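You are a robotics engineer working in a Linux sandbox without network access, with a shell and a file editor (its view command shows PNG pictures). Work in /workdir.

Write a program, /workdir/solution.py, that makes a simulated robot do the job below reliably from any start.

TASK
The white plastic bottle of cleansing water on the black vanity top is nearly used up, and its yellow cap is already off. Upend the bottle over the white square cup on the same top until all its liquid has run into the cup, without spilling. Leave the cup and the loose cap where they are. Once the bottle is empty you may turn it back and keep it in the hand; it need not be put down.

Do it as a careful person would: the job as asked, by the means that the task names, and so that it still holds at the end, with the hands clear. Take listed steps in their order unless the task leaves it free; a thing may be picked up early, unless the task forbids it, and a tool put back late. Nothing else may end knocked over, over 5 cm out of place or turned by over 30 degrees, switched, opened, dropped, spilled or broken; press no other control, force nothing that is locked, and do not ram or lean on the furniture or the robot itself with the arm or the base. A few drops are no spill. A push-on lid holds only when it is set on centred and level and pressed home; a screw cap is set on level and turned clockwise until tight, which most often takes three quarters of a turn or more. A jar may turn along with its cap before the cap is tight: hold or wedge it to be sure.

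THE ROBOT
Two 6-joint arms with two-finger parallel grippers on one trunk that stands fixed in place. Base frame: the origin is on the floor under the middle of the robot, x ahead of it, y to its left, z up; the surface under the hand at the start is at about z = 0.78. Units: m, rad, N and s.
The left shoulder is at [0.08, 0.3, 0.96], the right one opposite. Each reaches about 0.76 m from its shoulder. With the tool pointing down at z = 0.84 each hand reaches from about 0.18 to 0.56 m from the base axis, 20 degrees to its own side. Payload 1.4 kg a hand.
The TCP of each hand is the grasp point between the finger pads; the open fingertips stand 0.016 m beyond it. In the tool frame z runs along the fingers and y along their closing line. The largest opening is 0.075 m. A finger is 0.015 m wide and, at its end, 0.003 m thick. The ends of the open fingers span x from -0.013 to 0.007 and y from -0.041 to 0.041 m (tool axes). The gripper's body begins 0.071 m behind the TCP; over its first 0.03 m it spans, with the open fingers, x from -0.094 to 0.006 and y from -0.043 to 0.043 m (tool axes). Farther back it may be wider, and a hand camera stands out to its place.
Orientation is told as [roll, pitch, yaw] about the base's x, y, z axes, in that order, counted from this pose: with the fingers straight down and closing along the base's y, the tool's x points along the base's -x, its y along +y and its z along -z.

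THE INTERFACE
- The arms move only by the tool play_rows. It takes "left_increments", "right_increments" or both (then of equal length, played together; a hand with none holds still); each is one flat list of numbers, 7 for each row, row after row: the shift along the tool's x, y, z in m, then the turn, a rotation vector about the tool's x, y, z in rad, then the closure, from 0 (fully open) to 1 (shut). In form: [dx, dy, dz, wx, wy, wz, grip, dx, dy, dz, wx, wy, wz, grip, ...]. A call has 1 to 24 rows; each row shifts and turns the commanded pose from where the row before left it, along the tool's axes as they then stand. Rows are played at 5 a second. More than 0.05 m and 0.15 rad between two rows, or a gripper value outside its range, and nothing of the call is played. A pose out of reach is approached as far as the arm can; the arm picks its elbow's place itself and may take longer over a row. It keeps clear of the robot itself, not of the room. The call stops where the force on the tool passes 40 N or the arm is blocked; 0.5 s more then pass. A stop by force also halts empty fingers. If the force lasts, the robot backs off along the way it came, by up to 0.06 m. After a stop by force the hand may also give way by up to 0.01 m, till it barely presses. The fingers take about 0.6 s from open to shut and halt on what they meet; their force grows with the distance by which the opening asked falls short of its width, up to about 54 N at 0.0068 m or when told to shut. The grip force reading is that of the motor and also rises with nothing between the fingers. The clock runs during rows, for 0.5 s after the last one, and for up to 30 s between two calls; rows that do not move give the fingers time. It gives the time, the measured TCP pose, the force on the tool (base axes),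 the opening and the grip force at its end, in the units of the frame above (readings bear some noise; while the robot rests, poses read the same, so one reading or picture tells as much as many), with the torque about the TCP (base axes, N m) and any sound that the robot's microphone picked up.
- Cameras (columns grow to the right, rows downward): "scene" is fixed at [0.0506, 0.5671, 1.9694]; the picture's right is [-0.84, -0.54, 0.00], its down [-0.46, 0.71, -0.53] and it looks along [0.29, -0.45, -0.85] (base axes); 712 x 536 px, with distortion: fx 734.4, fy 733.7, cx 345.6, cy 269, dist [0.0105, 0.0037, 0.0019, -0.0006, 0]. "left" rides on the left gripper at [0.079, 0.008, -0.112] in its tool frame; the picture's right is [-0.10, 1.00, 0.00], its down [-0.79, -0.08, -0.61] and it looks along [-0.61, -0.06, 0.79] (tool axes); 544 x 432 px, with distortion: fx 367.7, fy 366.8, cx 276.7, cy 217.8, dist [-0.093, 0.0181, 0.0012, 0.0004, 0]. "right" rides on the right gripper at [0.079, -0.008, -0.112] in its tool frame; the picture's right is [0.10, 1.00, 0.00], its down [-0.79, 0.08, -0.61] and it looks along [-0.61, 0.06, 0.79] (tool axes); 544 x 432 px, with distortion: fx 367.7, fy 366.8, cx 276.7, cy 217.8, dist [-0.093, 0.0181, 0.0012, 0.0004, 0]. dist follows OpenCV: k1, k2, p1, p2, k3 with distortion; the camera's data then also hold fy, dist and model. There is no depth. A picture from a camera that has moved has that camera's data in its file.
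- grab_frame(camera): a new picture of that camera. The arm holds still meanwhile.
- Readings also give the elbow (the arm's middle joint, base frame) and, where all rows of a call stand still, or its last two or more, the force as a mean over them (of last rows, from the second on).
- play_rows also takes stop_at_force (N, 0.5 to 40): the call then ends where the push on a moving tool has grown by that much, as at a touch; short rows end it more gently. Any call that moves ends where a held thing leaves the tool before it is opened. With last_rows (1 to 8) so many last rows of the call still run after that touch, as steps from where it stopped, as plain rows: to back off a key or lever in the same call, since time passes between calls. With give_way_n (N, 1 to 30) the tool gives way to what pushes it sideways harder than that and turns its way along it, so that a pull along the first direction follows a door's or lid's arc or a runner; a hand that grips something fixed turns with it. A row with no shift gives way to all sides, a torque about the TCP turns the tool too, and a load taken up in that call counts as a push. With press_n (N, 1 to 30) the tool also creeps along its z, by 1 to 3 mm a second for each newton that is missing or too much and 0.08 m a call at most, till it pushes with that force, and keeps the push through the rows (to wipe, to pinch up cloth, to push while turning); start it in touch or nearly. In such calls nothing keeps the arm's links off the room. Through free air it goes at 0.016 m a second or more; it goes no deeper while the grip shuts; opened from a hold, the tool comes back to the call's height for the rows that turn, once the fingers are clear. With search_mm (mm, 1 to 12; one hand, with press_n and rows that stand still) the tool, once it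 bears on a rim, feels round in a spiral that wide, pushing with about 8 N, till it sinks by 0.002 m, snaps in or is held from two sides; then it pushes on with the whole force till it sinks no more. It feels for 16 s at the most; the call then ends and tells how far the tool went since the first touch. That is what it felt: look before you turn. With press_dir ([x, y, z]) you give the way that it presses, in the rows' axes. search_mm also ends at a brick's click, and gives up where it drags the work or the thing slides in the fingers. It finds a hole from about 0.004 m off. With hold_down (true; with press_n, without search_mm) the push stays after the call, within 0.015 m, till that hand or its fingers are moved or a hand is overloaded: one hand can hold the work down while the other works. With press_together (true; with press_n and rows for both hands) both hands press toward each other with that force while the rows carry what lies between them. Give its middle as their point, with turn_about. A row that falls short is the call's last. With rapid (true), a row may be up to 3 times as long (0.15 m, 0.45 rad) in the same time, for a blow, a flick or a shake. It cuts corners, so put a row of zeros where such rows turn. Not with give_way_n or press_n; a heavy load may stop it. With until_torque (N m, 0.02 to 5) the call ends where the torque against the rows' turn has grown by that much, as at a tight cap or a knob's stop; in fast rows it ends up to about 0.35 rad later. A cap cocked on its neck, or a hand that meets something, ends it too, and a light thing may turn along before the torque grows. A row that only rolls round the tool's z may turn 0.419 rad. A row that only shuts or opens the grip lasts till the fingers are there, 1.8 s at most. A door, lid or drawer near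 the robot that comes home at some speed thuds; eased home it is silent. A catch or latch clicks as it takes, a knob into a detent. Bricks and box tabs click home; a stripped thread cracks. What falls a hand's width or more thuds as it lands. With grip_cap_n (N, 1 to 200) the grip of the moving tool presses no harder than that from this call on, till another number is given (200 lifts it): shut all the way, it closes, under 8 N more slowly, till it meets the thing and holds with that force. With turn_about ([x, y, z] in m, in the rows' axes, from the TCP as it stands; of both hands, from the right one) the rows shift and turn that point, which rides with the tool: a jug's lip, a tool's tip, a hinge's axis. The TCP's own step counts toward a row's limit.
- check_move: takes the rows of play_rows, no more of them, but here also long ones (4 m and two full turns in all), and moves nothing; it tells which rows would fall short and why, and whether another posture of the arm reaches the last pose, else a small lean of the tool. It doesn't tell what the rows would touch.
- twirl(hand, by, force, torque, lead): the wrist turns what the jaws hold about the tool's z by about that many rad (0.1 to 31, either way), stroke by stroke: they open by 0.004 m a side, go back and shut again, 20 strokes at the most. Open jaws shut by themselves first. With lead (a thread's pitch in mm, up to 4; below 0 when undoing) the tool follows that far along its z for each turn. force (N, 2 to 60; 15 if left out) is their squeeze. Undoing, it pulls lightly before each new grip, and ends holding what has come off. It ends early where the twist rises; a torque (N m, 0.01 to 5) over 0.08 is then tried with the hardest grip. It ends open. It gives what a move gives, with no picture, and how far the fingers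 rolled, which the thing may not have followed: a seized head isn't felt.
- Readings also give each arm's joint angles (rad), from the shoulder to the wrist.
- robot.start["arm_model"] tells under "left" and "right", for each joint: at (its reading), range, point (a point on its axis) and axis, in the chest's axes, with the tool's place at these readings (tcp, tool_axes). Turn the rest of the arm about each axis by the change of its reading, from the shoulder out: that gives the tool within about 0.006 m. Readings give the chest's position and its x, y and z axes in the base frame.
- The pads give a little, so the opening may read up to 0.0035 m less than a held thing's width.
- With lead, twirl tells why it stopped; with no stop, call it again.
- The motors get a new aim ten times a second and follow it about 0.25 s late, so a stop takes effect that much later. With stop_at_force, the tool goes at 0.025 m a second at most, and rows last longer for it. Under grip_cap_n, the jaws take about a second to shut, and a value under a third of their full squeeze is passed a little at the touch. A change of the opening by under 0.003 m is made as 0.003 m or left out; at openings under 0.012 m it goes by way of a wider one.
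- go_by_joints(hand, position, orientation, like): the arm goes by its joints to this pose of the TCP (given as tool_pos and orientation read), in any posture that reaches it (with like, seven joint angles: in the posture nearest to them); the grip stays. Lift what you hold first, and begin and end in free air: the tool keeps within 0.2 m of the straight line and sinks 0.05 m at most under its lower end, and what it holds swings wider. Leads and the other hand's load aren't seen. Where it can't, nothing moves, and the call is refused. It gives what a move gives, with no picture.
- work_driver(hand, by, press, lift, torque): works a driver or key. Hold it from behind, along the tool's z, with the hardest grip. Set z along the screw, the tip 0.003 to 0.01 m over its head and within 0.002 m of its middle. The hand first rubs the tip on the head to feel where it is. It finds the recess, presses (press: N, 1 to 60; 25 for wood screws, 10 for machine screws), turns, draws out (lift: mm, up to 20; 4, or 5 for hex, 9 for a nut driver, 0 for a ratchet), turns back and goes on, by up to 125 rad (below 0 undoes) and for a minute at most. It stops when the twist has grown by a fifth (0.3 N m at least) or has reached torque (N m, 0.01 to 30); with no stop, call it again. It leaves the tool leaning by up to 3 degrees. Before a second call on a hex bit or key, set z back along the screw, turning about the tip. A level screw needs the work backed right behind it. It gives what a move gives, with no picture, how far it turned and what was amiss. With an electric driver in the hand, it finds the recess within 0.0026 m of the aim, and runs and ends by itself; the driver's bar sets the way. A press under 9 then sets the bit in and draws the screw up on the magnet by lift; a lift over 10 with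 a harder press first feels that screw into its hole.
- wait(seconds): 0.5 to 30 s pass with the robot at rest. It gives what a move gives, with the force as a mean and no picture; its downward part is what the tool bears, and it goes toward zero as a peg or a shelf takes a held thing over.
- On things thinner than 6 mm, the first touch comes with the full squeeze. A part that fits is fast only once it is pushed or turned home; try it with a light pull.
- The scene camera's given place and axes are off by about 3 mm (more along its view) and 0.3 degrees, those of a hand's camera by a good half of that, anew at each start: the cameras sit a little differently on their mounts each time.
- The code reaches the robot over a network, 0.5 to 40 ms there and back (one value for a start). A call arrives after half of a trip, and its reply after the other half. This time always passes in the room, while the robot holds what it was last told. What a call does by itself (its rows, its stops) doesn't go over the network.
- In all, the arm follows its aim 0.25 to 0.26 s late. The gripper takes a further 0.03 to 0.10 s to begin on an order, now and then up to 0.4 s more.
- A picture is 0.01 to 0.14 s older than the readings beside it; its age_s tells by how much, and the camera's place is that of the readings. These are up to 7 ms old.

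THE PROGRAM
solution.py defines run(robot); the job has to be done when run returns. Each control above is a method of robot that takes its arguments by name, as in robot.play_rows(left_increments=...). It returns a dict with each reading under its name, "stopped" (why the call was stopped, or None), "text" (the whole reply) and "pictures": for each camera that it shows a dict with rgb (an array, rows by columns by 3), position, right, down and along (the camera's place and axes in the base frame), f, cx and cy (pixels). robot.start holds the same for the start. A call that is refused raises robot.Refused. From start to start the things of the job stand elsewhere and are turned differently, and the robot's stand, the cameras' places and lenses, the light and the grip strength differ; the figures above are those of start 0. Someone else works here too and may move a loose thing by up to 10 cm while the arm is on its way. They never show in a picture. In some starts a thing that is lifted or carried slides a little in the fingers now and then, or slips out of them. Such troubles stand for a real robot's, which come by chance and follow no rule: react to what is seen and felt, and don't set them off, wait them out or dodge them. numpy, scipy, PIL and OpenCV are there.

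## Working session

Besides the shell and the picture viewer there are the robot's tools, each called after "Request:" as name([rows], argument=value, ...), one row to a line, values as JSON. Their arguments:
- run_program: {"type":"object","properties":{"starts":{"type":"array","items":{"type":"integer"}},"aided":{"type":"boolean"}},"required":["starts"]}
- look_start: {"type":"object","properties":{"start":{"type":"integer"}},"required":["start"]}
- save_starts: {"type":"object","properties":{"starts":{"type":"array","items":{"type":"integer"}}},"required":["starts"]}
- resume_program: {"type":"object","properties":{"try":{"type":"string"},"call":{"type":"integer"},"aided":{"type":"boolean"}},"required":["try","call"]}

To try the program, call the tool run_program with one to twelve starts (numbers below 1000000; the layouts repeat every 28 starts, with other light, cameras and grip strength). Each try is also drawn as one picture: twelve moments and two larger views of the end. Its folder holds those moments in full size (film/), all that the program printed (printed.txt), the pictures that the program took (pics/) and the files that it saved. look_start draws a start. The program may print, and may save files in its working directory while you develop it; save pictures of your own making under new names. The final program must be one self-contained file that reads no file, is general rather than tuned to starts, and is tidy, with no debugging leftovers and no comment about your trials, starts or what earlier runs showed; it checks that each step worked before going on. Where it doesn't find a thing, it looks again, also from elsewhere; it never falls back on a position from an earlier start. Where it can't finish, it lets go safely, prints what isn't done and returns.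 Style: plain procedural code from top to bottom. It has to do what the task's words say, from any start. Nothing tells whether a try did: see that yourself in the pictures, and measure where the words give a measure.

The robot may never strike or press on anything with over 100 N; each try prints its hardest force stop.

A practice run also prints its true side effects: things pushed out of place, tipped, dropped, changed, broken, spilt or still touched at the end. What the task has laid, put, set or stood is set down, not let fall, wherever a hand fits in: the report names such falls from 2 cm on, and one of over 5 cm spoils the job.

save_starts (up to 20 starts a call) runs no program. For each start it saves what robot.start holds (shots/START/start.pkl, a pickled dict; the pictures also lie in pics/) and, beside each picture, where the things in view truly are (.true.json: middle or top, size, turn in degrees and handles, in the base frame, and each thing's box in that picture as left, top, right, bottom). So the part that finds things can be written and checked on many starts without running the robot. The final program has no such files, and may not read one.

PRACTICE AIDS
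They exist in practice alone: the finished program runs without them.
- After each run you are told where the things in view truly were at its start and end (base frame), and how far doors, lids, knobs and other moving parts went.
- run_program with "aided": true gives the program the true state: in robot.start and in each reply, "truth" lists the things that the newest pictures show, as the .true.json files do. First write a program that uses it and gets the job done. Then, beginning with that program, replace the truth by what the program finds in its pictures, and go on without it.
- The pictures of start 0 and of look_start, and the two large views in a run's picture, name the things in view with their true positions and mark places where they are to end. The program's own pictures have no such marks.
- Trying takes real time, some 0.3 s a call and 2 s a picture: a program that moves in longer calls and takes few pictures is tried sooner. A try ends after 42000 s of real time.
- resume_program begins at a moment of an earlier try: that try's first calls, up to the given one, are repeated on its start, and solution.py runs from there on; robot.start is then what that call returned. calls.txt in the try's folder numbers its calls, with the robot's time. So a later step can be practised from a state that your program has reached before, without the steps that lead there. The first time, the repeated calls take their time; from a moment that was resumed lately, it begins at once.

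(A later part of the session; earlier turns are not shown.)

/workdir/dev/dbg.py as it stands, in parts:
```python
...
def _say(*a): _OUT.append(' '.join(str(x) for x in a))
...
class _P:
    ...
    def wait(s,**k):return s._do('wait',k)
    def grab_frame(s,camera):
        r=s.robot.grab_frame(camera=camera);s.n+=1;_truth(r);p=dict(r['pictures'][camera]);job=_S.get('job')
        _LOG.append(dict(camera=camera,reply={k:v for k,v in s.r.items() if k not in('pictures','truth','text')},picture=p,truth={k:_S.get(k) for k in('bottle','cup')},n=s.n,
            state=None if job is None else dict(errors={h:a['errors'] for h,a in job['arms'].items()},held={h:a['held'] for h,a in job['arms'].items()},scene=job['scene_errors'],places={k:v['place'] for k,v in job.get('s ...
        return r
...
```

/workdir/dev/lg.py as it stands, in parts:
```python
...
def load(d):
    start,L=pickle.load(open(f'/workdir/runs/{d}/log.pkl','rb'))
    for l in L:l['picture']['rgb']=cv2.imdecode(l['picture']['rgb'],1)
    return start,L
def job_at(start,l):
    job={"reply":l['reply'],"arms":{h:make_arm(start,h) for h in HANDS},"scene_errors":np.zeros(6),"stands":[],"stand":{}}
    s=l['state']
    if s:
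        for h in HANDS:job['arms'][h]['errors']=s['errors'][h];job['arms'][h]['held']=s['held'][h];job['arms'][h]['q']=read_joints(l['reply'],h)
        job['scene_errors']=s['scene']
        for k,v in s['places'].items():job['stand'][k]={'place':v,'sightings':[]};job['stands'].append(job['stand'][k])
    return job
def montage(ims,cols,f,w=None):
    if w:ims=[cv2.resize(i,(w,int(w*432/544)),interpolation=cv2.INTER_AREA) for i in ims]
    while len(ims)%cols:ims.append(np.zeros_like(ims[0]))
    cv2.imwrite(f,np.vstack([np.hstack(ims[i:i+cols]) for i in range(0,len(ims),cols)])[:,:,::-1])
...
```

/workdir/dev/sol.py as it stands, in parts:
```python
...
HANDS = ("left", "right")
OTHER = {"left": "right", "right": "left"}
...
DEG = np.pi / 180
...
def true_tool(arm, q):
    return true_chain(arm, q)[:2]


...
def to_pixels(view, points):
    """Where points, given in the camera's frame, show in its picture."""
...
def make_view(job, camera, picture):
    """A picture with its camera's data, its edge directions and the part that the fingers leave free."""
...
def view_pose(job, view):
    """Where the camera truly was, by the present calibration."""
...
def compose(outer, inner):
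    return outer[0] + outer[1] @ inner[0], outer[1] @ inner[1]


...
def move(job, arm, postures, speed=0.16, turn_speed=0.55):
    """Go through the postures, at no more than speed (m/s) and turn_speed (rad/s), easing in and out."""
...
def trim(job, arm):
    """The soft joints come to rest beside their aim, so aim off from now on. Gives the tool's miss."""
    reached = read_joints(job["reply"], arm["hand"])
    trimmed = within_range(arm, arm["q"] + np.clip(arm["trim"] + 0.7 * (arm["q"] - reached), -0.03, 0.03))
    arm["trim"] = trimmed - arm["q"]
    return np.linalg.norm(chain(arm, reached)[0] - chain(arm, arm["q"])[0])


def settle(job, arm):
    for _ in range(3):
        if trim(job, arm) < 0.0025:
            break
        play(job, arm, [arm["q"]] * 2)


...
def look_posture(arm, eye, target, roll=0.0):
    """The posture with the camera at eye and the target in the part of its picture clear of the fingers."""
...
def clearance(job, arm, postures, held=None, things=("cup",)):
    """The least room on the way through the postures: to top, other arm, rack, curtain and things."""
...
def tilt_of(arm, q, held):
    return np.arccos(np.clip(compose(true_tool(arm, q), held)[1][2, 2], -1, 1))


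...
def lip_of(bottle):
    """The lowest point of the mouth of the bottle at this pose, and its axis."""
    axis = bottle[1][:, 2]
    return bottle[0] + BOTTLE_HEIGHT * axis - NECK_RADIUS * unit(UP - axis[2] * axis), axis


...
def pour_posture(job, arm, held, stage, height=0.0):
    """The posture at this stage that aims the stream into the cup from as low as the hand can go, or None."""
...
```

View /workdir/pics/v.png

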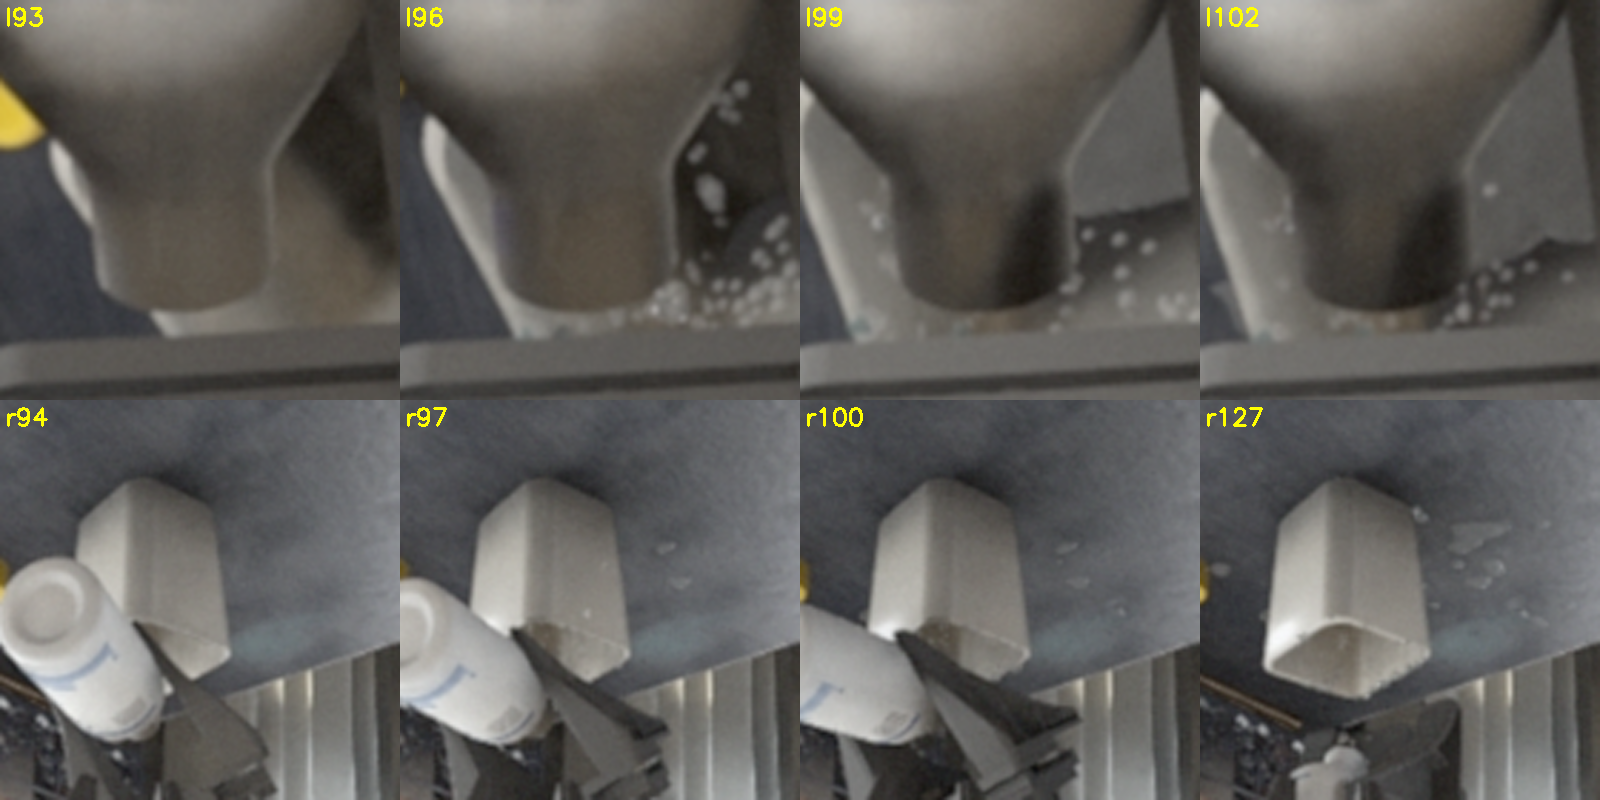

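```bash
cd /workdir/dev; cat > t25.py <<'E'
from lg import *
ims=[]
for d in sys.argv[1:]:
    start,L=load(d);own=next(h for h in HANDS if L[-1]['state']['held'][h] is not None)
    l=[l for l in L if l['camera']==OTHER[own]][-1];job=job_at(start,l);v=make_view(job,l['camera'],l['picture'])
    c=job['stand']['cup']['place'][:3]+[0,0,.03];cam=view_pose(job,v);x,y=to_pixels(v,(c-cam[0])@cam[1]).astype(int);s=85
    im=np.pad(l['picture']['rgb'],((s,s),(s,s),(0,0)))[y:y+2*s,x:x+2*s]
    im=np.uint8(255*(im/255.)**.7);im=cv2.resize(im,(400,400),interpolation=cv2.INTER_CUBIC)
    cv2.putText(im,d.split('_')[1],(5,25),0,.8,(255,255,0),2);ims.append(im)
montage(ims,min(4,len(ims)),'/workdir/pics/v.png')
E
python t25.py 013_start7 014_start{30,31,33,36,38,43,44}
```

```text
(no output)
```

View /workdir/pics/v.png

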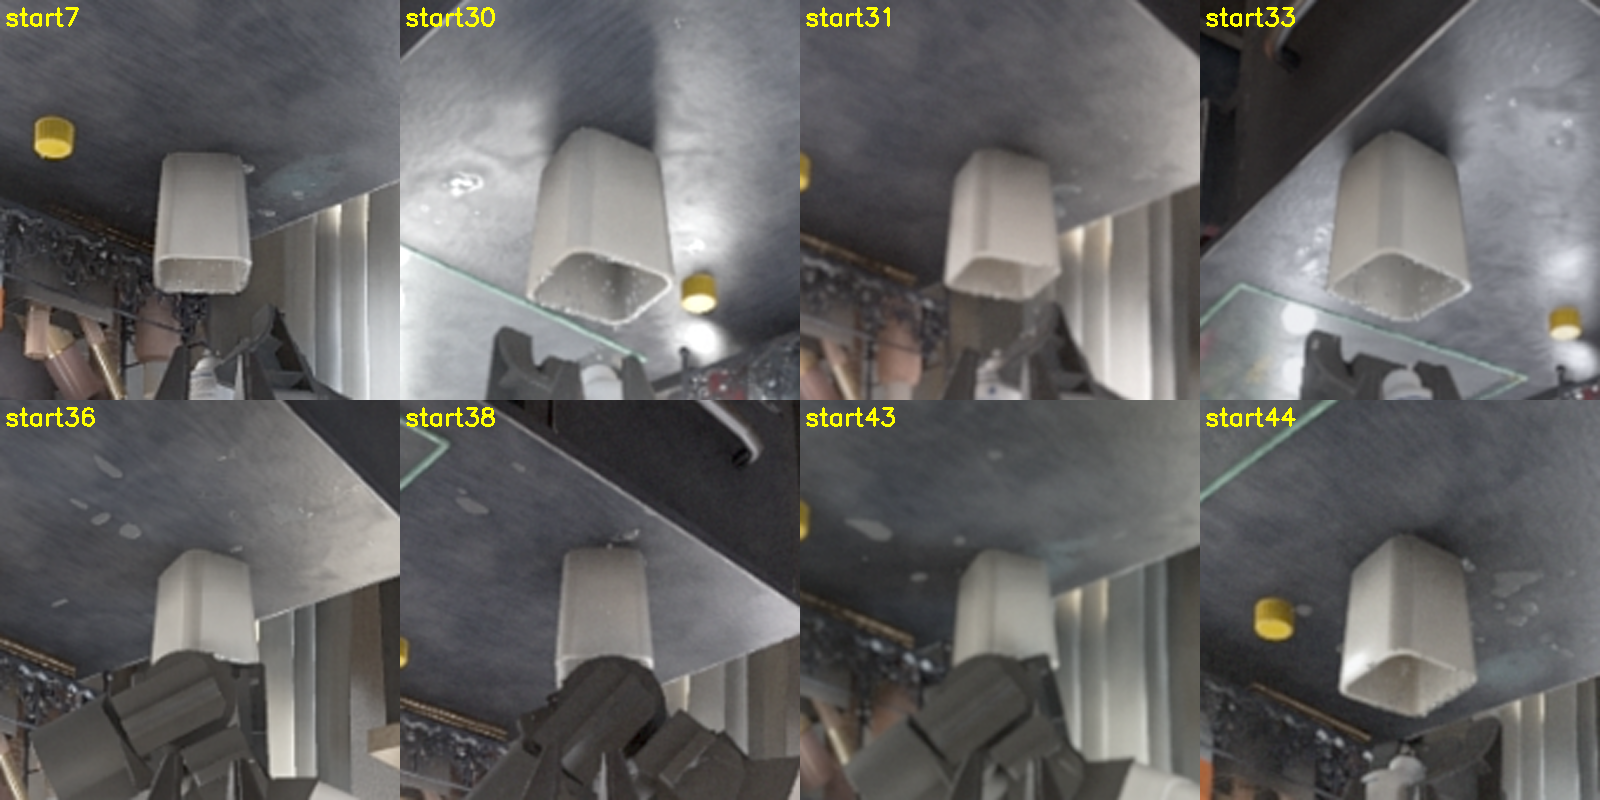

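```bash
cd /workdir/dev; cat > t26.py <<'E'
from lg import *
ims=[]
for d in sys.argv[2:]:
    start,L=load(d);own=next(h for h in HANDS if L[-1]['state']['held'][h] is not None)
    cam_=own if sys.argv[1]=='own' else OTHER[own];k=0
    for l in L:
        if l['camera']!=cam_ or not l['state'] or l['state']['held'][own] is None:continue
        job=job_at(start,l);arm=job['arms'][own];t=tilt_of(arm,arm['q'],arm['held'])/DEG
        if t<92 or k>=5:continue
        k+=1;v=make_view(job,l['camera'],l['picture'])
        c=lip_of(compose(true_tool(arm,arm['q']),arm['held']))[0]-[0,0,.015];cam=view_pose(job,v);x,y=to_pixels(v,(c-cam[0])@cam[1]).astype(int);s=45 if cam_!=own else 70
        im=np.pad(l['picture']['rgb'],((s,s),(s,s),(0,0)))[y:y+2*s,x:x+2*s]
        im=np.uint8(255*(im/255.)**.6);im=cv2.resize(im,(320,320),interpolation=cv2.INTER_CUBIC)
        cv2.putText(im,d.split('start')[1]+f' {t:.0f}',(5,25),0,.7,(255,255,0),2);ims.append(im)
montage(ims,5,'/workdir/pics/v.png')
E
python t26.py other 013_start7 014_start{33,36}; cp ../pics/v.png ../pics/v1.png;python t26.py own 013_start7 014_start{33,36}
```

```text
(no output)
```

View /workdir/pics/v1.png

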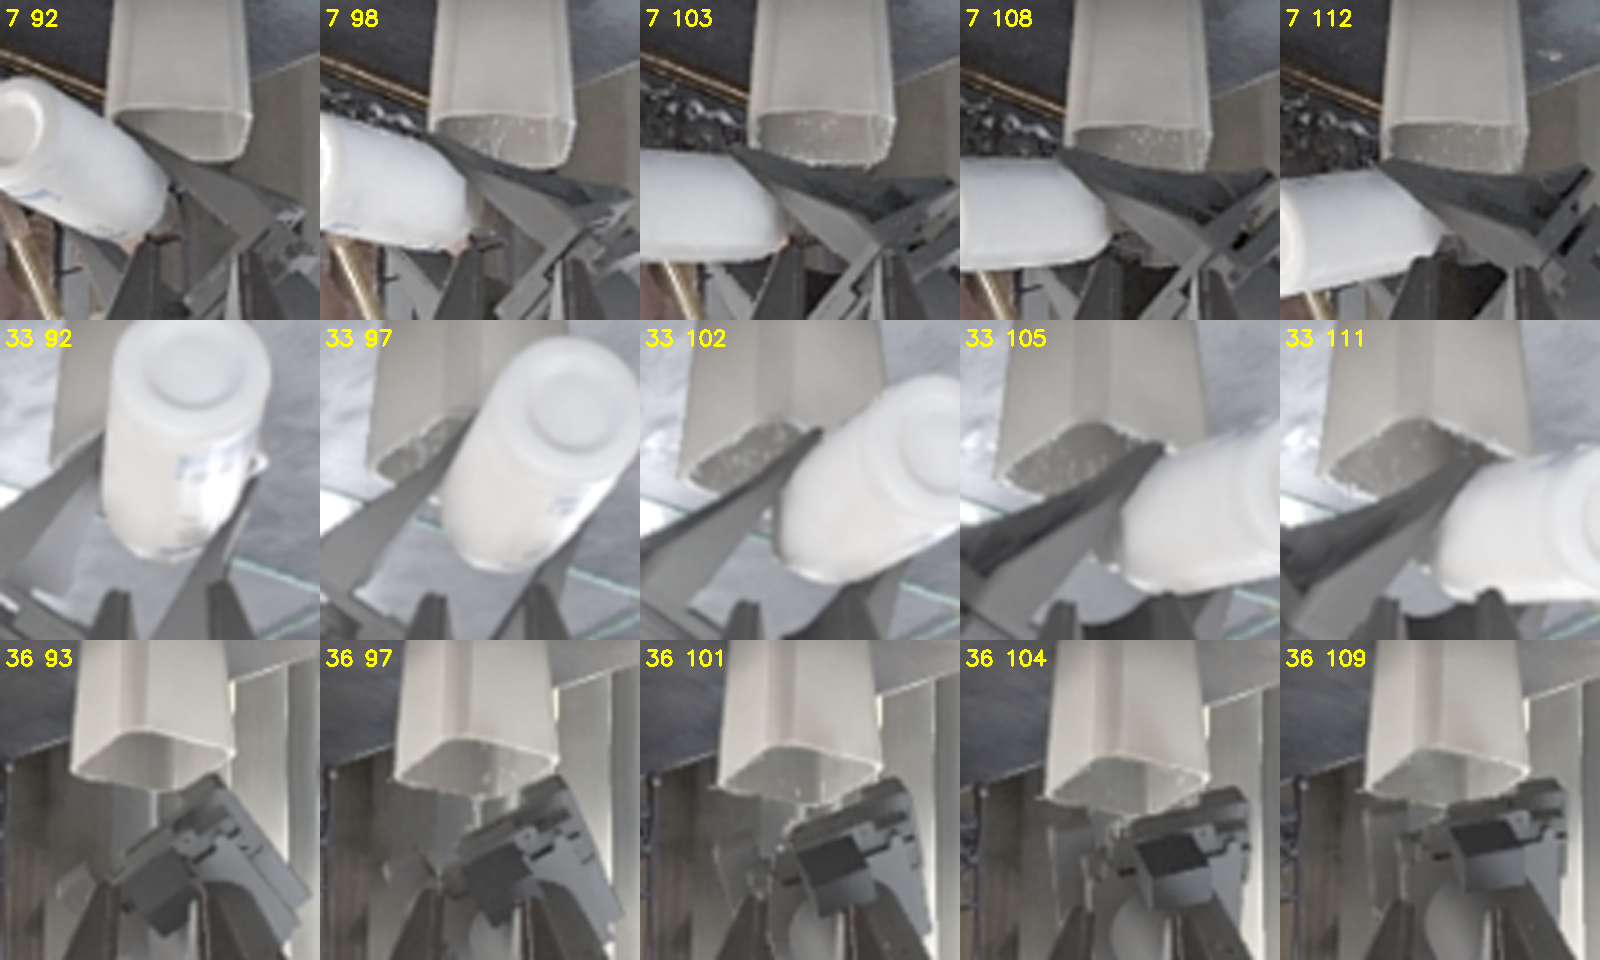

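View /workdir/pics/v.png

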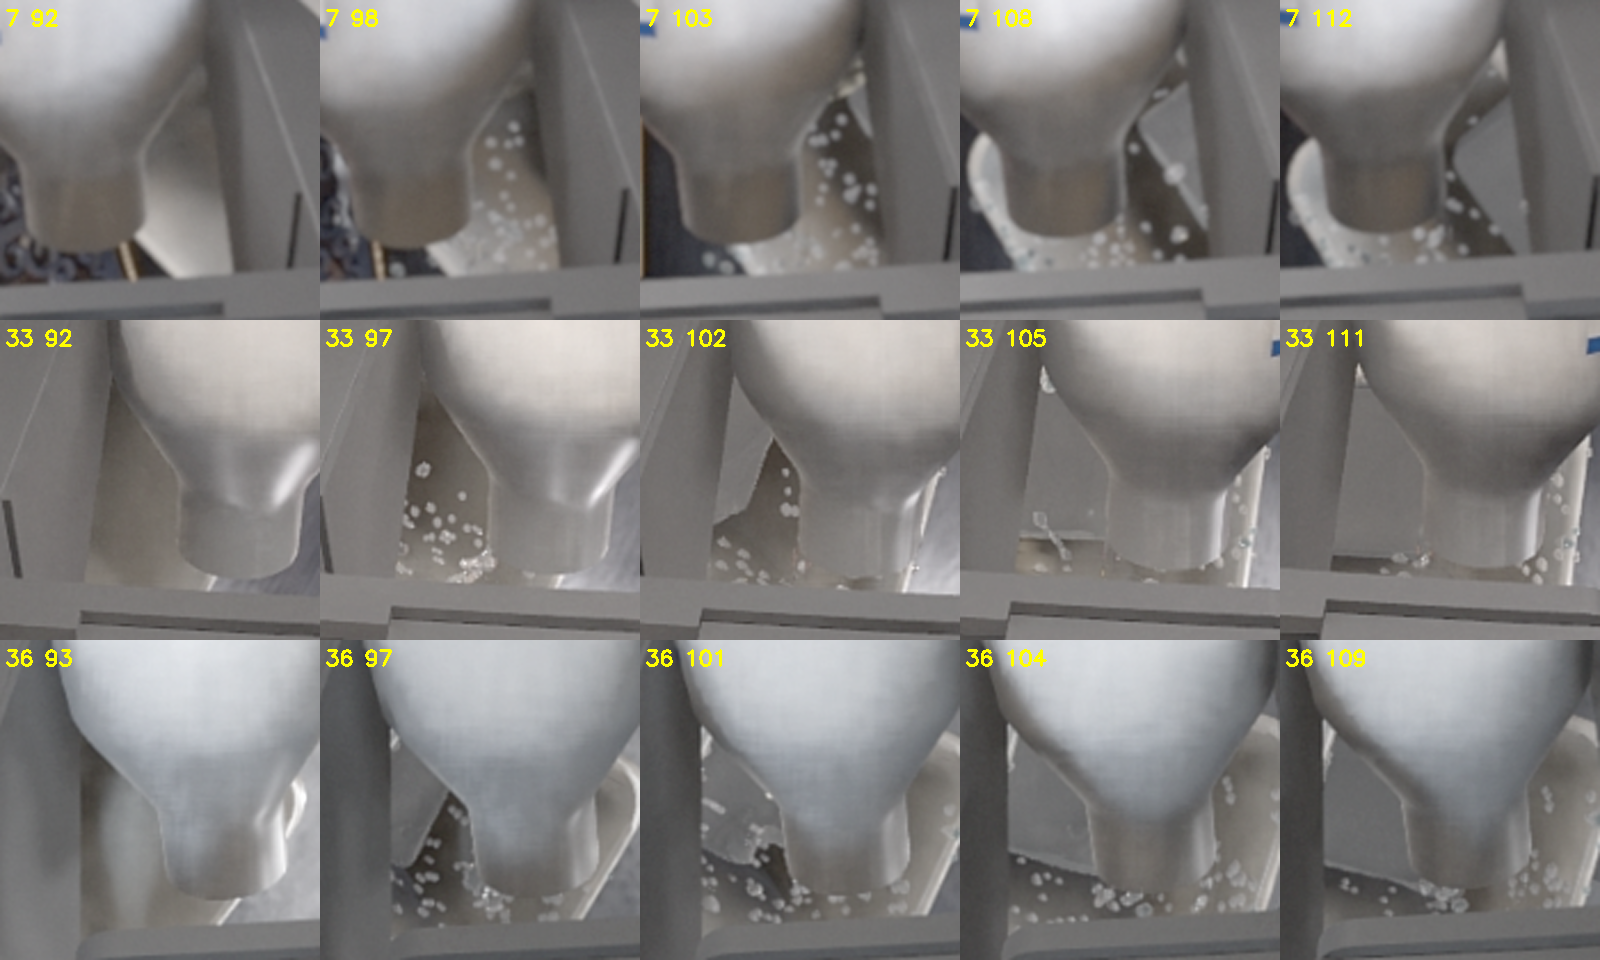

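```bash
cd /workdir; for d in runs/00*; do echo $d $(ls $d/pics 2>/dev/null | wc -l) $(ls $d | tr '\n' ' '); done; ls -t pics | head -50 | tr '\n' ' '; head -c 1800 dev/e5.py
```

```text
runs/003_start0 24 calls.txt film film.png log.pkl pics printed.txt solution.py
runs/004_start9 10 calls.txt film film.png log.pkl pics printed.txt solution.py
runs/005_start0 96 calls.txt film film.png log.pkl pics printed.txt solution.py
runs/005_start25 92 calls.txt film film.png log.pkl pics printed.txt solution.py
runs/006_start0 102 calls.txt film film.png log.pkl out.txt pics printed.txt solution.py
runs/007_start0 68 calls.txt film film.png log.pkl out.txt pics printed.txt solution.py
runs/008_start0 6 film film.png pics printed.txt solution.py
runs/008_start1 6 film film.png pics printed.txt solution.py
runs/008_start12 6 film film.png pics printed.txt solution.py
runs/008_start16 6 film film.png pics printed.txt solution.py
runs/008_start20 6 film film.png pics printed.txt solution.py
runs/008_start22 6 film film.png pics printed.txt solution.py
runs/008_start4 6 film film.png pics printed.txt solution.py
runs/008_start6 6 film film.png pics printed.txt solution.py
runs/009_start0 28 calls.txt film film.png log.pkl pics printed.txt solution.py
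v.png v1.png oth.png own.png x.png sv_22.png sv_6.png sv_20.png sv_4.png sv_16.png sv_1.png sv_12.png sv_0.png z2.png z.png m3.png m2.png m1.png m0.png def run(robot):
    import sys;sys.stdout=open('out.txt','w')
    init(robot)
    b=np.array(truth(robot.start,'micellar water bottle')['centre']);c=np.array(truth(robot.start,'square cup')['centre'])
    CAL=dict(right=([.8,-.3,0,2.8,2.5,3.9],[11.2,-.3,-4.4]),left=([-.7,.1,-.4,-4.9,-1.4,-.9],[-24.7,-1.4,1.5]))
    for h in CAL:
        S[h]['T']=calibrated(S[h]['arm'],np.radians(CAL[h][0]),np.array(CAL[h][1])/1e3);S[h]['q']=q6(robot.start,h)
    try:
        h='right';T=S[h]['T'];a=np.radians(20);H=.078
        s=T['pt'][0];az=np.arctan2(b[1]-s[1],b[0]-s[0]);R=tool_R(az,a);g=np.r_[b[:2],.78+H];u=np.array([np.cos(az),np.sin(az),0])
        cp,cR=cam_in_tool(robot.start,'left')
        p,Rl=look_pose('left',np.array([.40,.33,1.04]),np.r_[c[:2],.9],cp,cR)
        goq(robot,'left',lineq('left',p,Rl,5));report('left')
        goq(robot,h,lineq(h,g-u*.1+[0,0,.08],R,5));report(h);snap(robot,h,'pre')
        goq(robot,h,lineq(h,g-u*.07+[0,0,.005],R,3),dp=.015);report(h);snap(robot,h,'pre')
        goq(robot,h,lineq(h,g+u*.003+[0,0,.003],R,3),dp=.01);report(h);snap(robot,h,'at')
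        play(robot,h,[(S[h]['p'],S[h]['R'])]*6,grip=1.,grip_cap_n=25);report(h);snap(robot,h,'grip')
        print(truth(S['r'],'micellar water bottle'))
        goq(robot,h,lineq(h,g+[0,0,.06],R,3),dp=.015);report(h);snap(robot,h,'lift')
        t=truth(S['r'],'micellar water bottle');print(t,fk(T,q6(S['r'],h))[0])
        axis=np.array([-np.cos(a),0,-np.sin(a)]);mouth=axis*(.125-H)
        ring=np.array([[np.cos(t),np.sin(t)] for t in np.arange(12)*np.pi/6]);ex=np.array([0,1.,0]);ey=np.cross(axis,ex)
        pts=np.concatenate([axis*(z-H)+r*(ring[:,:1]*ex+ring[:,1:]*ey) for z,r in [(0,.024),(.03,.024),(.06,.024),(.088,.024),(.111,.0115),(.125,.0115)]]+[np.array([[x,sy*y,z] for sy in(1,-1) for x,y,z in
```

```bash
cd /workdir; cat > dev/x1.py <<'E'

def pour(job, arm, stages):
    import time
    w=job['arms'][OTHER[arm['hand']]];c=job['stand']['cup']['place'][:3]
    w['grip']=0.
    q=look_posture(w,c+[0.0,.27*w['side'],.15],c+[0,0,.10]);_say('watch',q,clearance(job,arm,[arm['q']],arm['held']))
    move(job,w,[q])
    for stage in stages:
        q=pour_posture(job,arm,arm['held'],stage,.05)
        move(job,arm,[q],.04,.09);trim(job,arm)
        t=tilt_of(arm,q,arm['held'])/DEG
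        for k in range(3 if 92<t<112 else 1):
            job['robot'].grab_frame(camera=w['hand']);time.sleep(.15)
        _say(t,job['robot'].n)
    job['emptied']=True
    raise SystemExit
_run0=_run
def _run(p):
    try:_run0(p)
    except SystemExit:pass
E
cat dev/sol.py dev/dbg.py dev/x1.py > solution.py
```

```text
(no output)
```

Request:
run_program(starts=[33], aided=true)

```text
start 33: the program ran to its end; ended at 125 s after 97 calls; force stops 0; side effects: spilled 5 ml or g; something was spilt; picture: runs/015_start33/film.png
truly, at the start (base frame, m): micellar water bottle middle [0.681, -0.02, 0.846], turned 171.0 degrees; square cup middle [0.5, -0.014, 0.826], turned -3.0 degrees; blush palette lid middle [0.504, -0.275, 0.662], turned to -0.0 degrees (shut 0.0, open 130.0); wide vanity drawer middle [0.572, -0.357, 0.682], slid to 0.024 (shut 0.0, open 0.281); contour palette lid middle [0.513, -0.425, 0.662], turned to -0.0 degrees (shut 0.0, open 130.0); glass plate middle [0.657, -0.509, 0.782], turned -88.0 degrees; water jug middle [0.56, 0.66, 0.83], turned -70.0 degrees; top vanity drawer middle [0.592, -0.018, 0.653], slid to 0.0 (shut 0.0, open 0.281); rinsing bowl middle [0.385, 0.735, 0.825], turned -90.0 degrees
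truly, at the end (base frame, m): micellar water bottle middle [0.488, 0.012, 1.034], turned -21.0 degrees; square cup middle [0.5, -0.014, 0.826], turned -3.0 degrees; top vanity drawer middle [0.592, -0.018, 0.653], slid to 0.0 (shut 0.0, open 0.281); foundation cap middle [0.842, 0.108, 0.911], turned -90.0 degrees; concealer tube cap middle [0.846, 0.056, 0.913], turned -90.0 degrees; foundation bottle middle [0.842, 0.108, 0.862], turned -90.0 degrees; lid middle [0.74, -0.09, 0.789], turned -90.0 degrees; eye pencil cap middle [0.848, 0.042, 1.073], turned -90.0 degrees; concealer tube middle [0.846, 0.026, 0.866], turned -90.0 degrees; blush stick cap middle [0.846, -0.023, 0.897], turned -90.0 degrees; black perfume bottle middle [0.833, 0.062, 1.177], turned -90.0 degrees; pencil tub middle [0.875, -0.021, 1.007], turned -90.0 degrees; brow pencil cap middle [0.866, -0.075, 1.063], turned -90.0 degrees; cosmetics rack middle [0.877, -0.008, 1.025], turned -90.0 degrees; night cream cap middle [0.844, -0.089, 0.891], turned -90.0 degrees; eyeshadow palette middle [0.86, 0.042, 0.784], turned -89.0 degrees
truly, parts that move: blush palette lid turns from 0 (shut) to 130 (open) degrees: -0 at the start, -0 to -0 on the way, -0 at the end; wide vanity drawer slides from 0 (shut) to 281 (open) mm: 24 at the start, 24 to 24 on the way, 24 at the end; contour palette lid turns from 0 (shut) to 130 (open) degrees: -0 at the start, -0 to -0 on the way, -0 at the end; top vanity drawer slides from 0 (shut) to 281 (open) mm: 0 at the start, 0 to 0 on the way, 0 at the end; trinket box lid turns from 0 (shut) to 95 (open) degrees: -0 at the start, -0 to -0 on the way, -0 at the end; palette lid turns from 0 (shut) to 130 (open) degrees: -0 at the start, -0 to -0 on the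 way, -0 at the end; lash case lid turns from 0 (shut) to 100 (open) degrees: -0 at the start, -0 to -0 on the way, -0 at the end
```

```bash
cd /workdir/dev; tail -19 ../runs/015_start33/out.txt | tr '\n' ';' | cut -c1-700; cat > t27.py <<'E'
from lg import *
ims=[];d=sys.argv[1];a,b=int(sys.argv[2]),int(sys.argv[3])
start,L=load(d);own=next(h for h in HANDS if L[-1]['state']['held'][h] is not None)
for l in L:
    if l['camera']==own or not a<=l['n']<=b:continue
    job=job_at(start,l);arm=job['arms'][own];t=tilt_of(arm,arm['q'],arm['held'])/DEG
    v=make_view(job,l['camera'],l['picture'])
    c=job['stand']['cup']['place'][:3]+[0,0,.125];cam=view_pose(job,v);x,y=to_pixels(v,(c-cam[0])@cam[1]).astype(int);s=80
    im=np.pad(l['picture']['rgb'],((s,s),(s,s),(0,0)))[y:y+2*s,x:x+2*s][::-1,::-1]
    im=np.uint8(255*(im/255.)**.6);im=cv2.resize(im,(400,400),interpolation=cv2.INTER_CUBIC)
    cv2.putText(im,f"{l['n']} {t:.0f}",(5,25),0,.7,(255,255,0),2);ims.append(im)
montage(ims,4,'/workdir/pics/v.png')
E
python t27.py 015_start33 66 81
```

```text
[52 t71] POUR [ 54.  -22.9  43.2   0. ] [ 54.  -78.5 114.    0. ] 17;watch [ 0.2  0.6  1.3  1.   0.6 -1.2] 0.09652611707713085;67.8816587968125 55;74.47106308811011 57;80.8740778106802 59;86.98731770377499 61;92.70059746900596 65;97.89245708131527 69;102.42885483665279 73;106.16656426585315 77;110.96041512278296 81;115.83531640262572 83;120.77807450960947 85;125.77659205158271 87;130.81935293614347 89;135.89477710213745 91;140.99025396225895 93;146.09051877374284 95;151.17452711620243 97;
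```

View /workdir/pics/v.png

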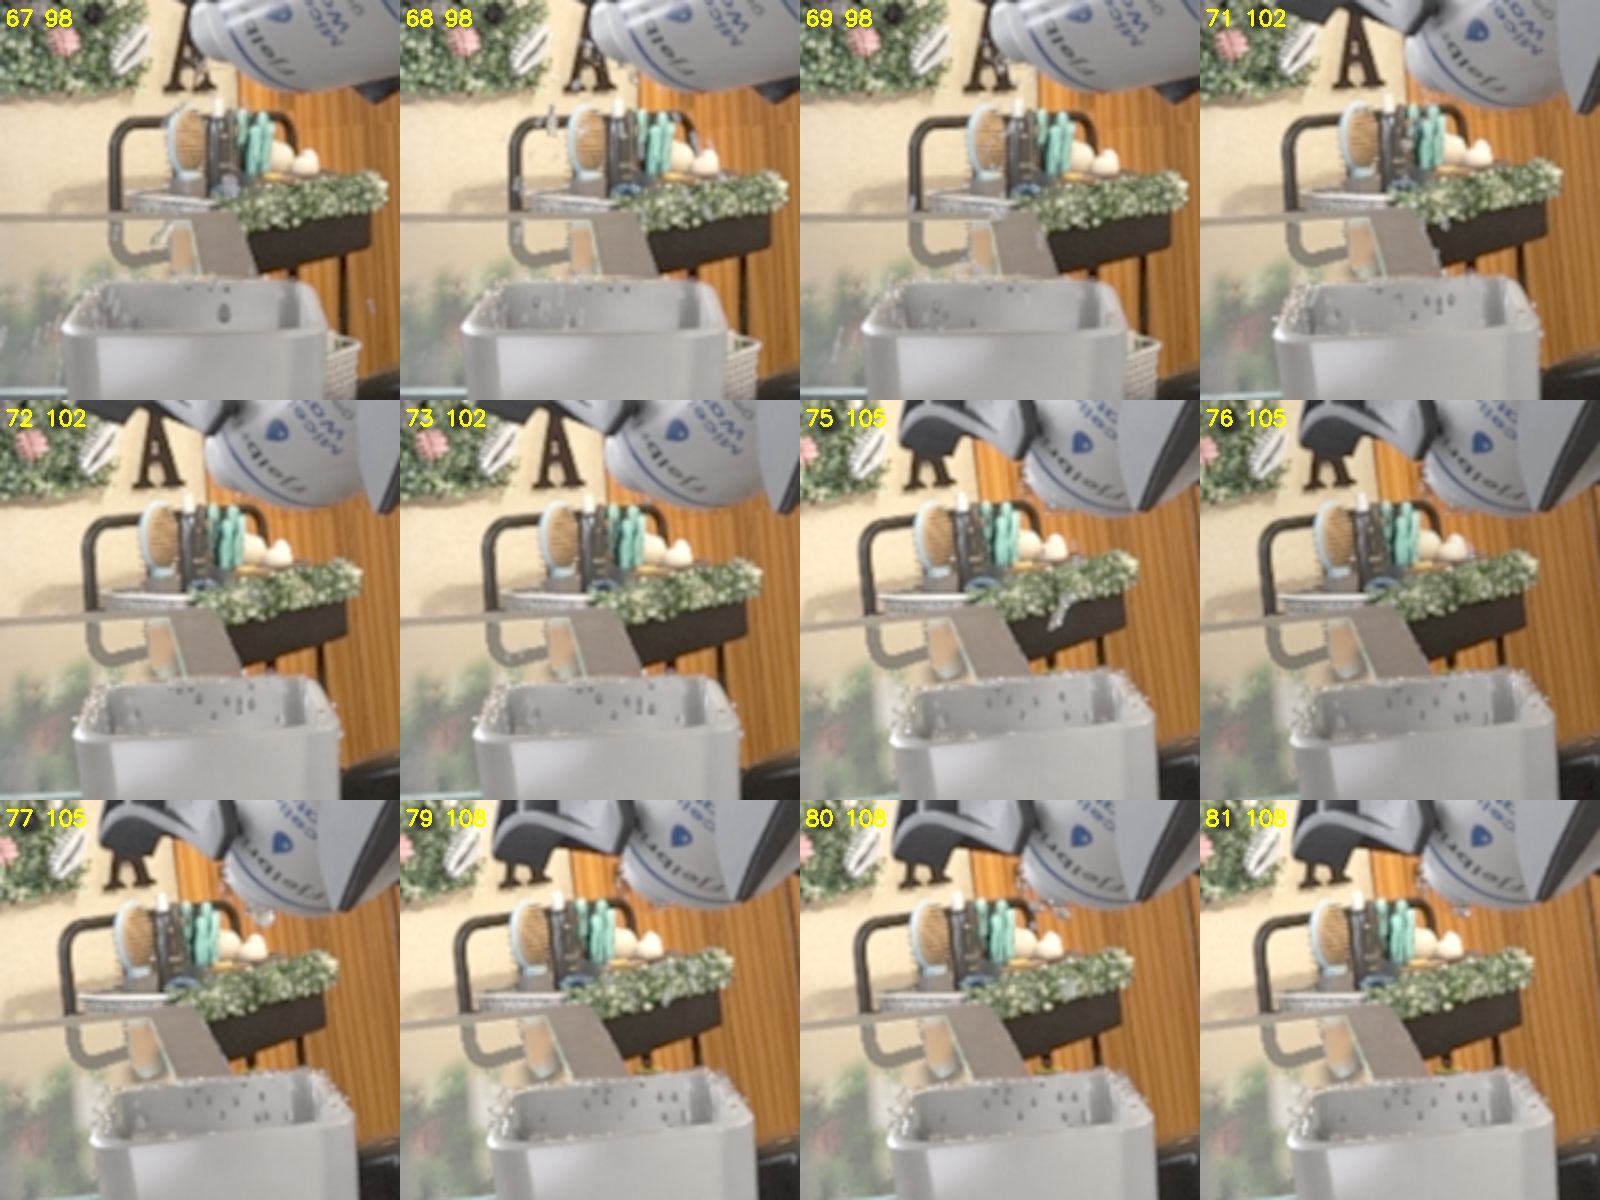

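```bash
cd /workdir; cat > dev/x2.py <<'E'

def pour(job, arm, stages):
    import time
    w=job['arms'][OTHER[arm['hand']]];c=job['stand']['cup']['place'][:3]
    w['grip']=0.
    q=look_posture(w,c+[0.0,.27*w['side'],.15],c+[0,0,.10])
    move(job,w,[q])
    Q=[pour_posture(job,arm,arm['held'],stage,.05) for stage in stages];T=np.array([tilt_of(arm,q,arm['held'])/DEG for q in Q])
    move(job,arm,[q for q,t in zip(Q,T) if t<83],.06,.2);settle(job,arm)
    move(job,arm,[q for q,t in zip(Q,T) if 83<=t<133],.2,.68)
    for k in range(8):
        job['robot'].grab_frame(camera=w['hand']);time.sleep(.1)
    _say(job['robot'].n)
    move(job,arm,[q for q,t in zip(Q,T) if t>=133],.1,.3);job['robot'].wait(seconds=5)
    job['robot'].grab_frame(camera=w['hand']);job['robot'].grab_frame(camera='scene')
    raise SystemExit
_run0=_run
def _run(p):
    try:_run0(p)
    except SystemExit:pass
E
cat dev/sol.py dev/dbg.py dev/x2.py > solution.py
```

```text
(no output)
```

Request:
run_program(starts=[33], aided=true)

```text
start 33: the program ran to its end; ended at 94 s after 70 calls; force stops 0; side effects: spilled 12 ml or g; something was spilt; picture: runs/016_start33/film.png
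truly, at the start (base frame, m): micellar water bottle middle [0.681, -0.02, 0.846], turned 171.0 degrees; square cup middle [0.5, -0.014, 0.826], turned -3.0 degrees; blush palette lid middle [0.504, -0.275, 0.662], turned to -0.0 degrees (shut 0.0, open 130.0); wide vanity drawer middle [0.572, -0.357, 0.682], slid to 0.024 (shut 0.0, open 0.281); contour palette lid middle [0.513, -0.425, 0.662], turned to -0.0 degrees (shut 0.0, open 130.0); glass plate middle [0.657, -0.509, 0.782], turned -88.0 degrees; water jug middle [0.56, 0.66, 0.83], turned -70.0 degrees; top vanity drawer middle [0.592, -0.018, 0.653], slid to 0.0 (shut 0.0, open 0.281); rinsing bowl middle [0.385, 0.735, 0.825], turned -90.0 degrees
truly, at the end (base frame, m): micellar water bottle middle [0.488, 0.013, 1.038], turned -23.0 degrees; square cup middle [0.5, -0.014, 0.826], turned -3.0 degrees; top vanity drawer middle [0.592, -0.018, 0.653], slid to 0.0 (shut 0.0, open 0.281); foundation cap middle [0.842, 0.108, 0.911], turned -90.0 degrees; concealer tube cap middle [0.846, 0.056, 0.913], turned -90.0 degrees; foundation bottle middle [0.842, 0.108, 0.862], turned -90.0 degrees; lid middle [0.74, -0.09, 0.789], turned -90.0 degrees; eye pencil cap middle [0.848, 0.042, 1.073], turned -90.0 degrees; concealer tube middle [0.846, 0.026, 0.866], turned -90.0 degrees; black perfume bottle middle [0.833, 0.062, 1.177], turned -90.0 degrees; blush stick cap middle [0.846, -0.023, 0.897], turned -90.0 degrees; brow pencil cap middle [0.866, -0.075, 1.063], turned -90.0 degrees; pencil tub middle [0.875, -0.021, 1.007], turned -90.0 degrees; cosmetics rack middle [0.877, -0.008, 1.025], turned -90.0 degrees; night cream cap middle [0.844, -0.089, 0.891], turned -90.0 degrees; palette lid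 middle [0.86, 0.042, 0.793], turned to -0.0 degrees (shut 0.0, open 130.0)
truly, parts that move: blush palette lid turns from 0 (shut) to 130 (open) degrees: -0 at the start, -0 to -0 on the way, -0 at the end; wide vanity drawer slides from 0 (shut) to 281 (open) mm: 24 at the start, 24 to 24 on the way, 24 at the end; contour palette lid turns from 0 (shut) to 130 (open) degrees: -0 at the start, -0 to -0 on the way, -0 at the end; top vanity drawer slides from 0 (shut) to 281 (open) mm: 0 at the start, 0 to 0 on the way, 0 at the end; trinket box lid turns from 0 (shut) to 95 (open) degrees: -0 at the start, -0 to -0 on the way, -0 at the end; palette lid turns from 0 (shut) to 130 (open) degrees: -0 at the start, -0 to -0 on the way, -0 at the end; lash case lid turns from 0 (shut) to 100 (open) degrees: -0 at the start, -0 to -0 on the way, -0 at the end
```

```bash
cd /workdir/dev; python t27.py 016_start33 58 65
```

```text
(no output)
```

View /workdir/pics/v.png

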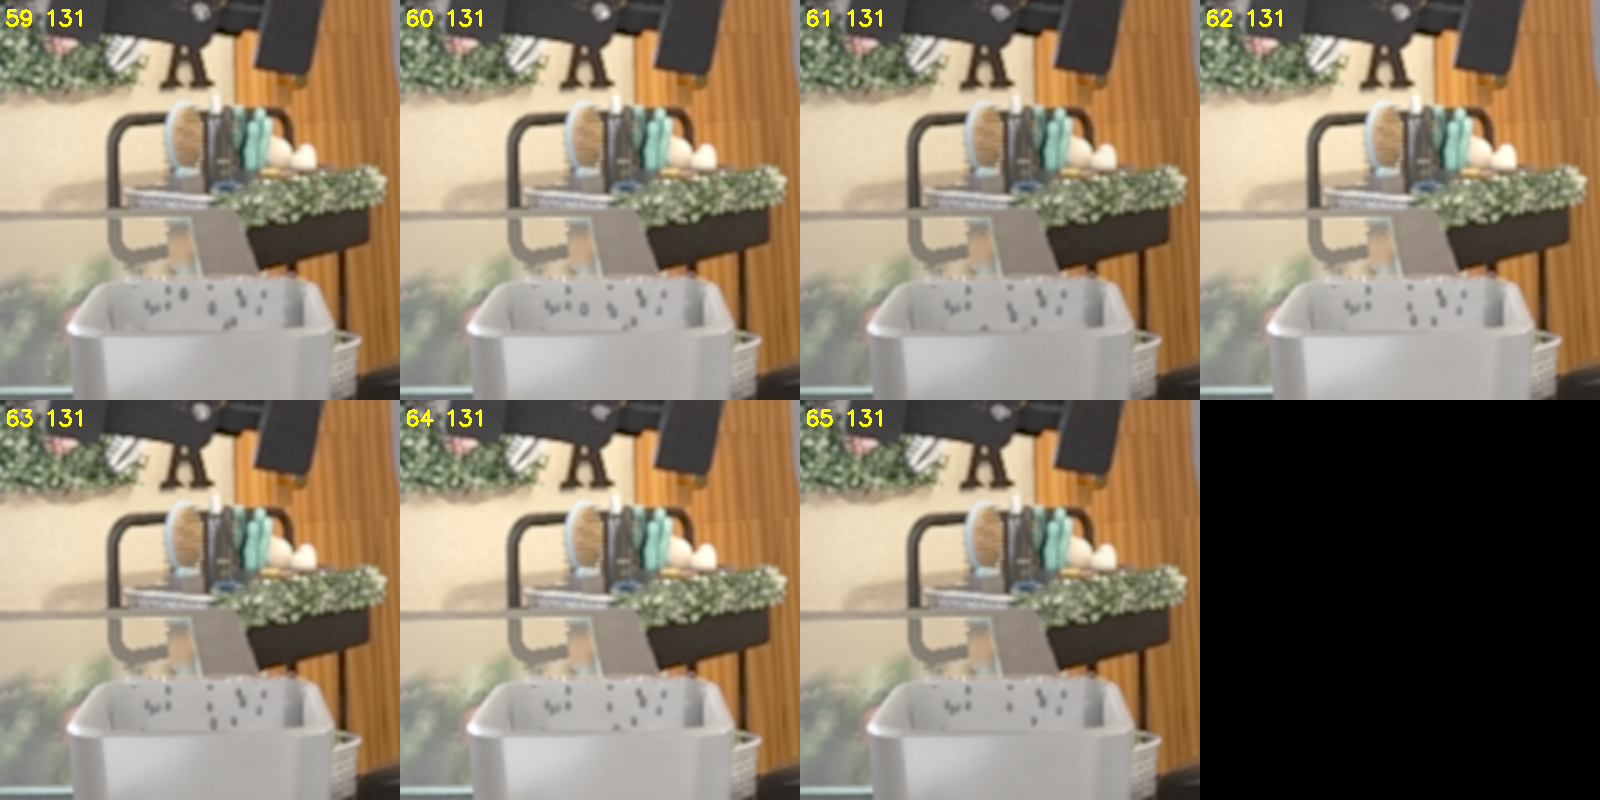

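```bash
cd /workdir/dev; cat > t28.py <<'E'
from lg import *
import glob
np.set_printoptions(precision=1,suppress=True,linewidth=200)
P=pickle.load(open('/workdir/runs/014_start31/plays.pkl','rb'))
for p in P:
    if p['hand']!='left':continue
    cmd=p['path'][-1]+p['trim'];print(p['n'],len(p['path']),'dq',(p['path'][-1]-p['q0'])*1e3//1,'e',(p['reached']-cmd)*1e3,'trim',p['trim']*1e3//1) if p['n']>40 else 0
E
python t28.py | sed 's/\. / /g; s/  */ /g' | cut -c1-150
```

```text
44 20 dq [ -418 427 -1014 1126 -397 891.] e [ 3.2 -11.1 19.4 -7.4 9.2 -6.2] trim [-1 7 -1 4 -5 -2.]
45 2 dq [0 0 0 0 0 0.] e [ 5.2 -8 14 2.7 14.9 -4.8] trim [ -3 9 -14 6 -8 3.]
46 2 dq [0 0 0 0 0 0.] e [ 4.2 -6.7 9.2 9.3 14.9 -5.5] trim [ -5 8 -14 0 -13 4.]
50 14 dq [ -5 -42 397 -356 0 0.] e [ 3.7 19.6 3.3 6.6 9.4 -1.2] trim [ -5 7 -11 -7 -15 5.]
53 13 dq [ -1 27 -29 1 0 176.] e [ 1.6 -0.9 3.5 5.6 6.1 -4 ] trim [ -4 -12 -6 -7 -11 2.]
56 13 dq [ -2 33 -37 3 0 176.] e [ 3.5 -4.8 4.1 3.2 7.7 -5.9] trim [-3 -3 -5 -6 -8 3.]
59 13 dq [ -4 11 -1 -12 0 176.] e [ 3.8 -10.1 -0.8 11.1 9.9 -6.2] trim [-4 2 -5 -4 -8 5.]
62 13 dq [ -3 11 -7 -6 0 176.] e [ 4.3 -6.2 0.2 9.5 7.4 -5.5] trim [ -4 7 -1 -9 -10 5.]
65 13 dq [ -3 12 -12 -2 0 176.] e [ 3.6 -6.9 6.9 -2.4 10.2 0 ] trim [ -5 6 -1 -10 -8 5.]
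68 13 dq [ -2 8 -21 11 0 176.] e [ 3.1 -9 10.7 2.1 7.7 -7.7] trim [ -4 6 -5 -2 -10 1.]
71 9 dq [ -23 -4 19 -32 -108 0.] e [ 6.4 -3.8 8.1 1.3 17.2 1.1] trim [-4 8 -9 -2 -9 5.]
74 9 dq [ -23 2 12 -31 -108 0.] e [ 6.9 -2.8 8.7 -3.5 15.3 -1 ] trim [ -6 5 -9 -2 -15 0.]
77 9 dq [ -20 15 -10 -22 -108 0.] e [ 6 -6 2.4 2.9 13.6 2 ] trim [ -7 3 -9 2 -16 0.]
80 9 dq [ -20 17 -9 -25 -108 0.] e [ 5.9 -6 6.7 -9.7 14.3 2.1] trim [ -7 5 -5 -2 -15 -2.]
83 9 dq [ -16 30 -32 -15 -108 0.] e [ 5.5 -12.7 9.5 -6.8 19.3 4.8] trim [ -6 5 -6 6 -15 -2.]
86 9 dq [ -16 33 -36 -14 -108 0.] e [ 4.9 -12.2 11.5 -7.5 20.7 3.9] trim [ -6 10 -9 6 -18 -4.]
89 9 dq [ -14 44 -55 -5 -108 0.] e [ 5.7 -8.6 10.6 -3.1 17.5 -0.1] trim [ -6 11 -11 7 -20 -4.]
92 9 dq [ -13 54 -74 3 -108 0.] e [ 4.4 -6.5 -1.2 12.2 18.6 -4.9] trim [ -6 9 -11 4 -19 -2.]
95 9 dq [ -7 82 -130 32 -108 0.] e [ 5.1 -2.8 -2.6 -1.2 12.7 3.9] trim [ -5 7 -3 -8 -19 3.]
101 32 dq [ 164 -341 15 464 970 -1060.] e [-0.1 -0.3 5.3 1.7 4.6 1.8] trim [ -6 4 1 -2 -15 -2.]
102 20 dq [ 417 -428 1013 -1127 396 -892.] e [ 1.5 21.3 -2.9 1.9 0.4 5.7] trim [ -6 4 1 -2 -15 -2.]
```

```bash
cd /workdir/dev; cat > t29.py <<'E'
from lg import *
import glob
np.set_printoptions(precision=0,suppress=True,linewidth=200)
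import matplotlib;matplotlib.use('Agg');import matplotlib.pyplot as plt
fig,ax=plt.subplots(2,3,figsize=(15,8));ax=ax.ravel()
for d in sorted(glob.glob('/workdir/runs/014_*')):
    P=pickle.load(open(d+'/plays.pkl','rb'));H=[p['hand'] for p in P if p['held']]
    if not H:continue
    P=[p for p in P if p['hand']==H[-1]];R=[]
    for a,p in zip(P,P[1:]):
        if p['held'] and len(p['path'])<20 and p['path'][-1][3]<.2+10 and abs(p['path'][-1][5])>.6:
            R.append(np.r_[p['reached']-a['reached'],p['reached']-p['path'][-1]-p['trim']]*1e3)
    R=np.array(R)
    for j in range(6):ax[j].plot(np.clip(R[:,j],-60,60),R[:,6+j],'.',label=d[-2:]+H[-1][0]);ax[j].grid(True);ax[j].set_title(f'joint {j}')
ax[0].legend();plt.tight_layout();plt.savefig('/workdir/pics/v.png',dpi=90)
E
python t29.py; python - <<'E'
import json,glob
for f in glob.glob('/workdir/shots/0/pics/*scene*.true.json'):
    j=json.load(open(f));j=j.get('things',j) if isinstance(j,dict) else j
    for t in j:
        if t['name'] in('micellar water bottle','square cup','lid'):print(t)
E
```

```text
{'name': 'micellar water bottle', 'centre': [0.531, -0.07, 0.846], 'size': [0.048, 0.048, 0.133], 'yaw': -112.0, 'tilt': 0, 'foot_top_z': [0.78, 0.913], 'box': [293, 207, 321, 260]}
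{'name': 'square cup', 'centre': [0.473, 0.081, 0.826], 'size': [0.072, 0.068, 0.092], 'yaw': -72.0, 'tilt': 0, 'foot_top_z': [0.78, 0.872], 'box': [262, 278, 308, 339]}
{'name': 'lid', 'centre': [0.69, -0.04, 0.789], 'size': [0.028, 0.028, 0.018], 'yaw': -90.0, 'tilt': 0, 'foot_top_z': [0.78, 0.798], 'box': [226, 214, 240, 231]}Traceback (most recent call last):
  File "/workdir/dev/t29.py", line 4, in <module>
    import matplotlib;matplotlib.use('Agg');import matplotlib.pyplot as plt
    ^^^^^^^^^^^^^^^^^
ModuleNotFoundError: No module named 'matplotlib'
```

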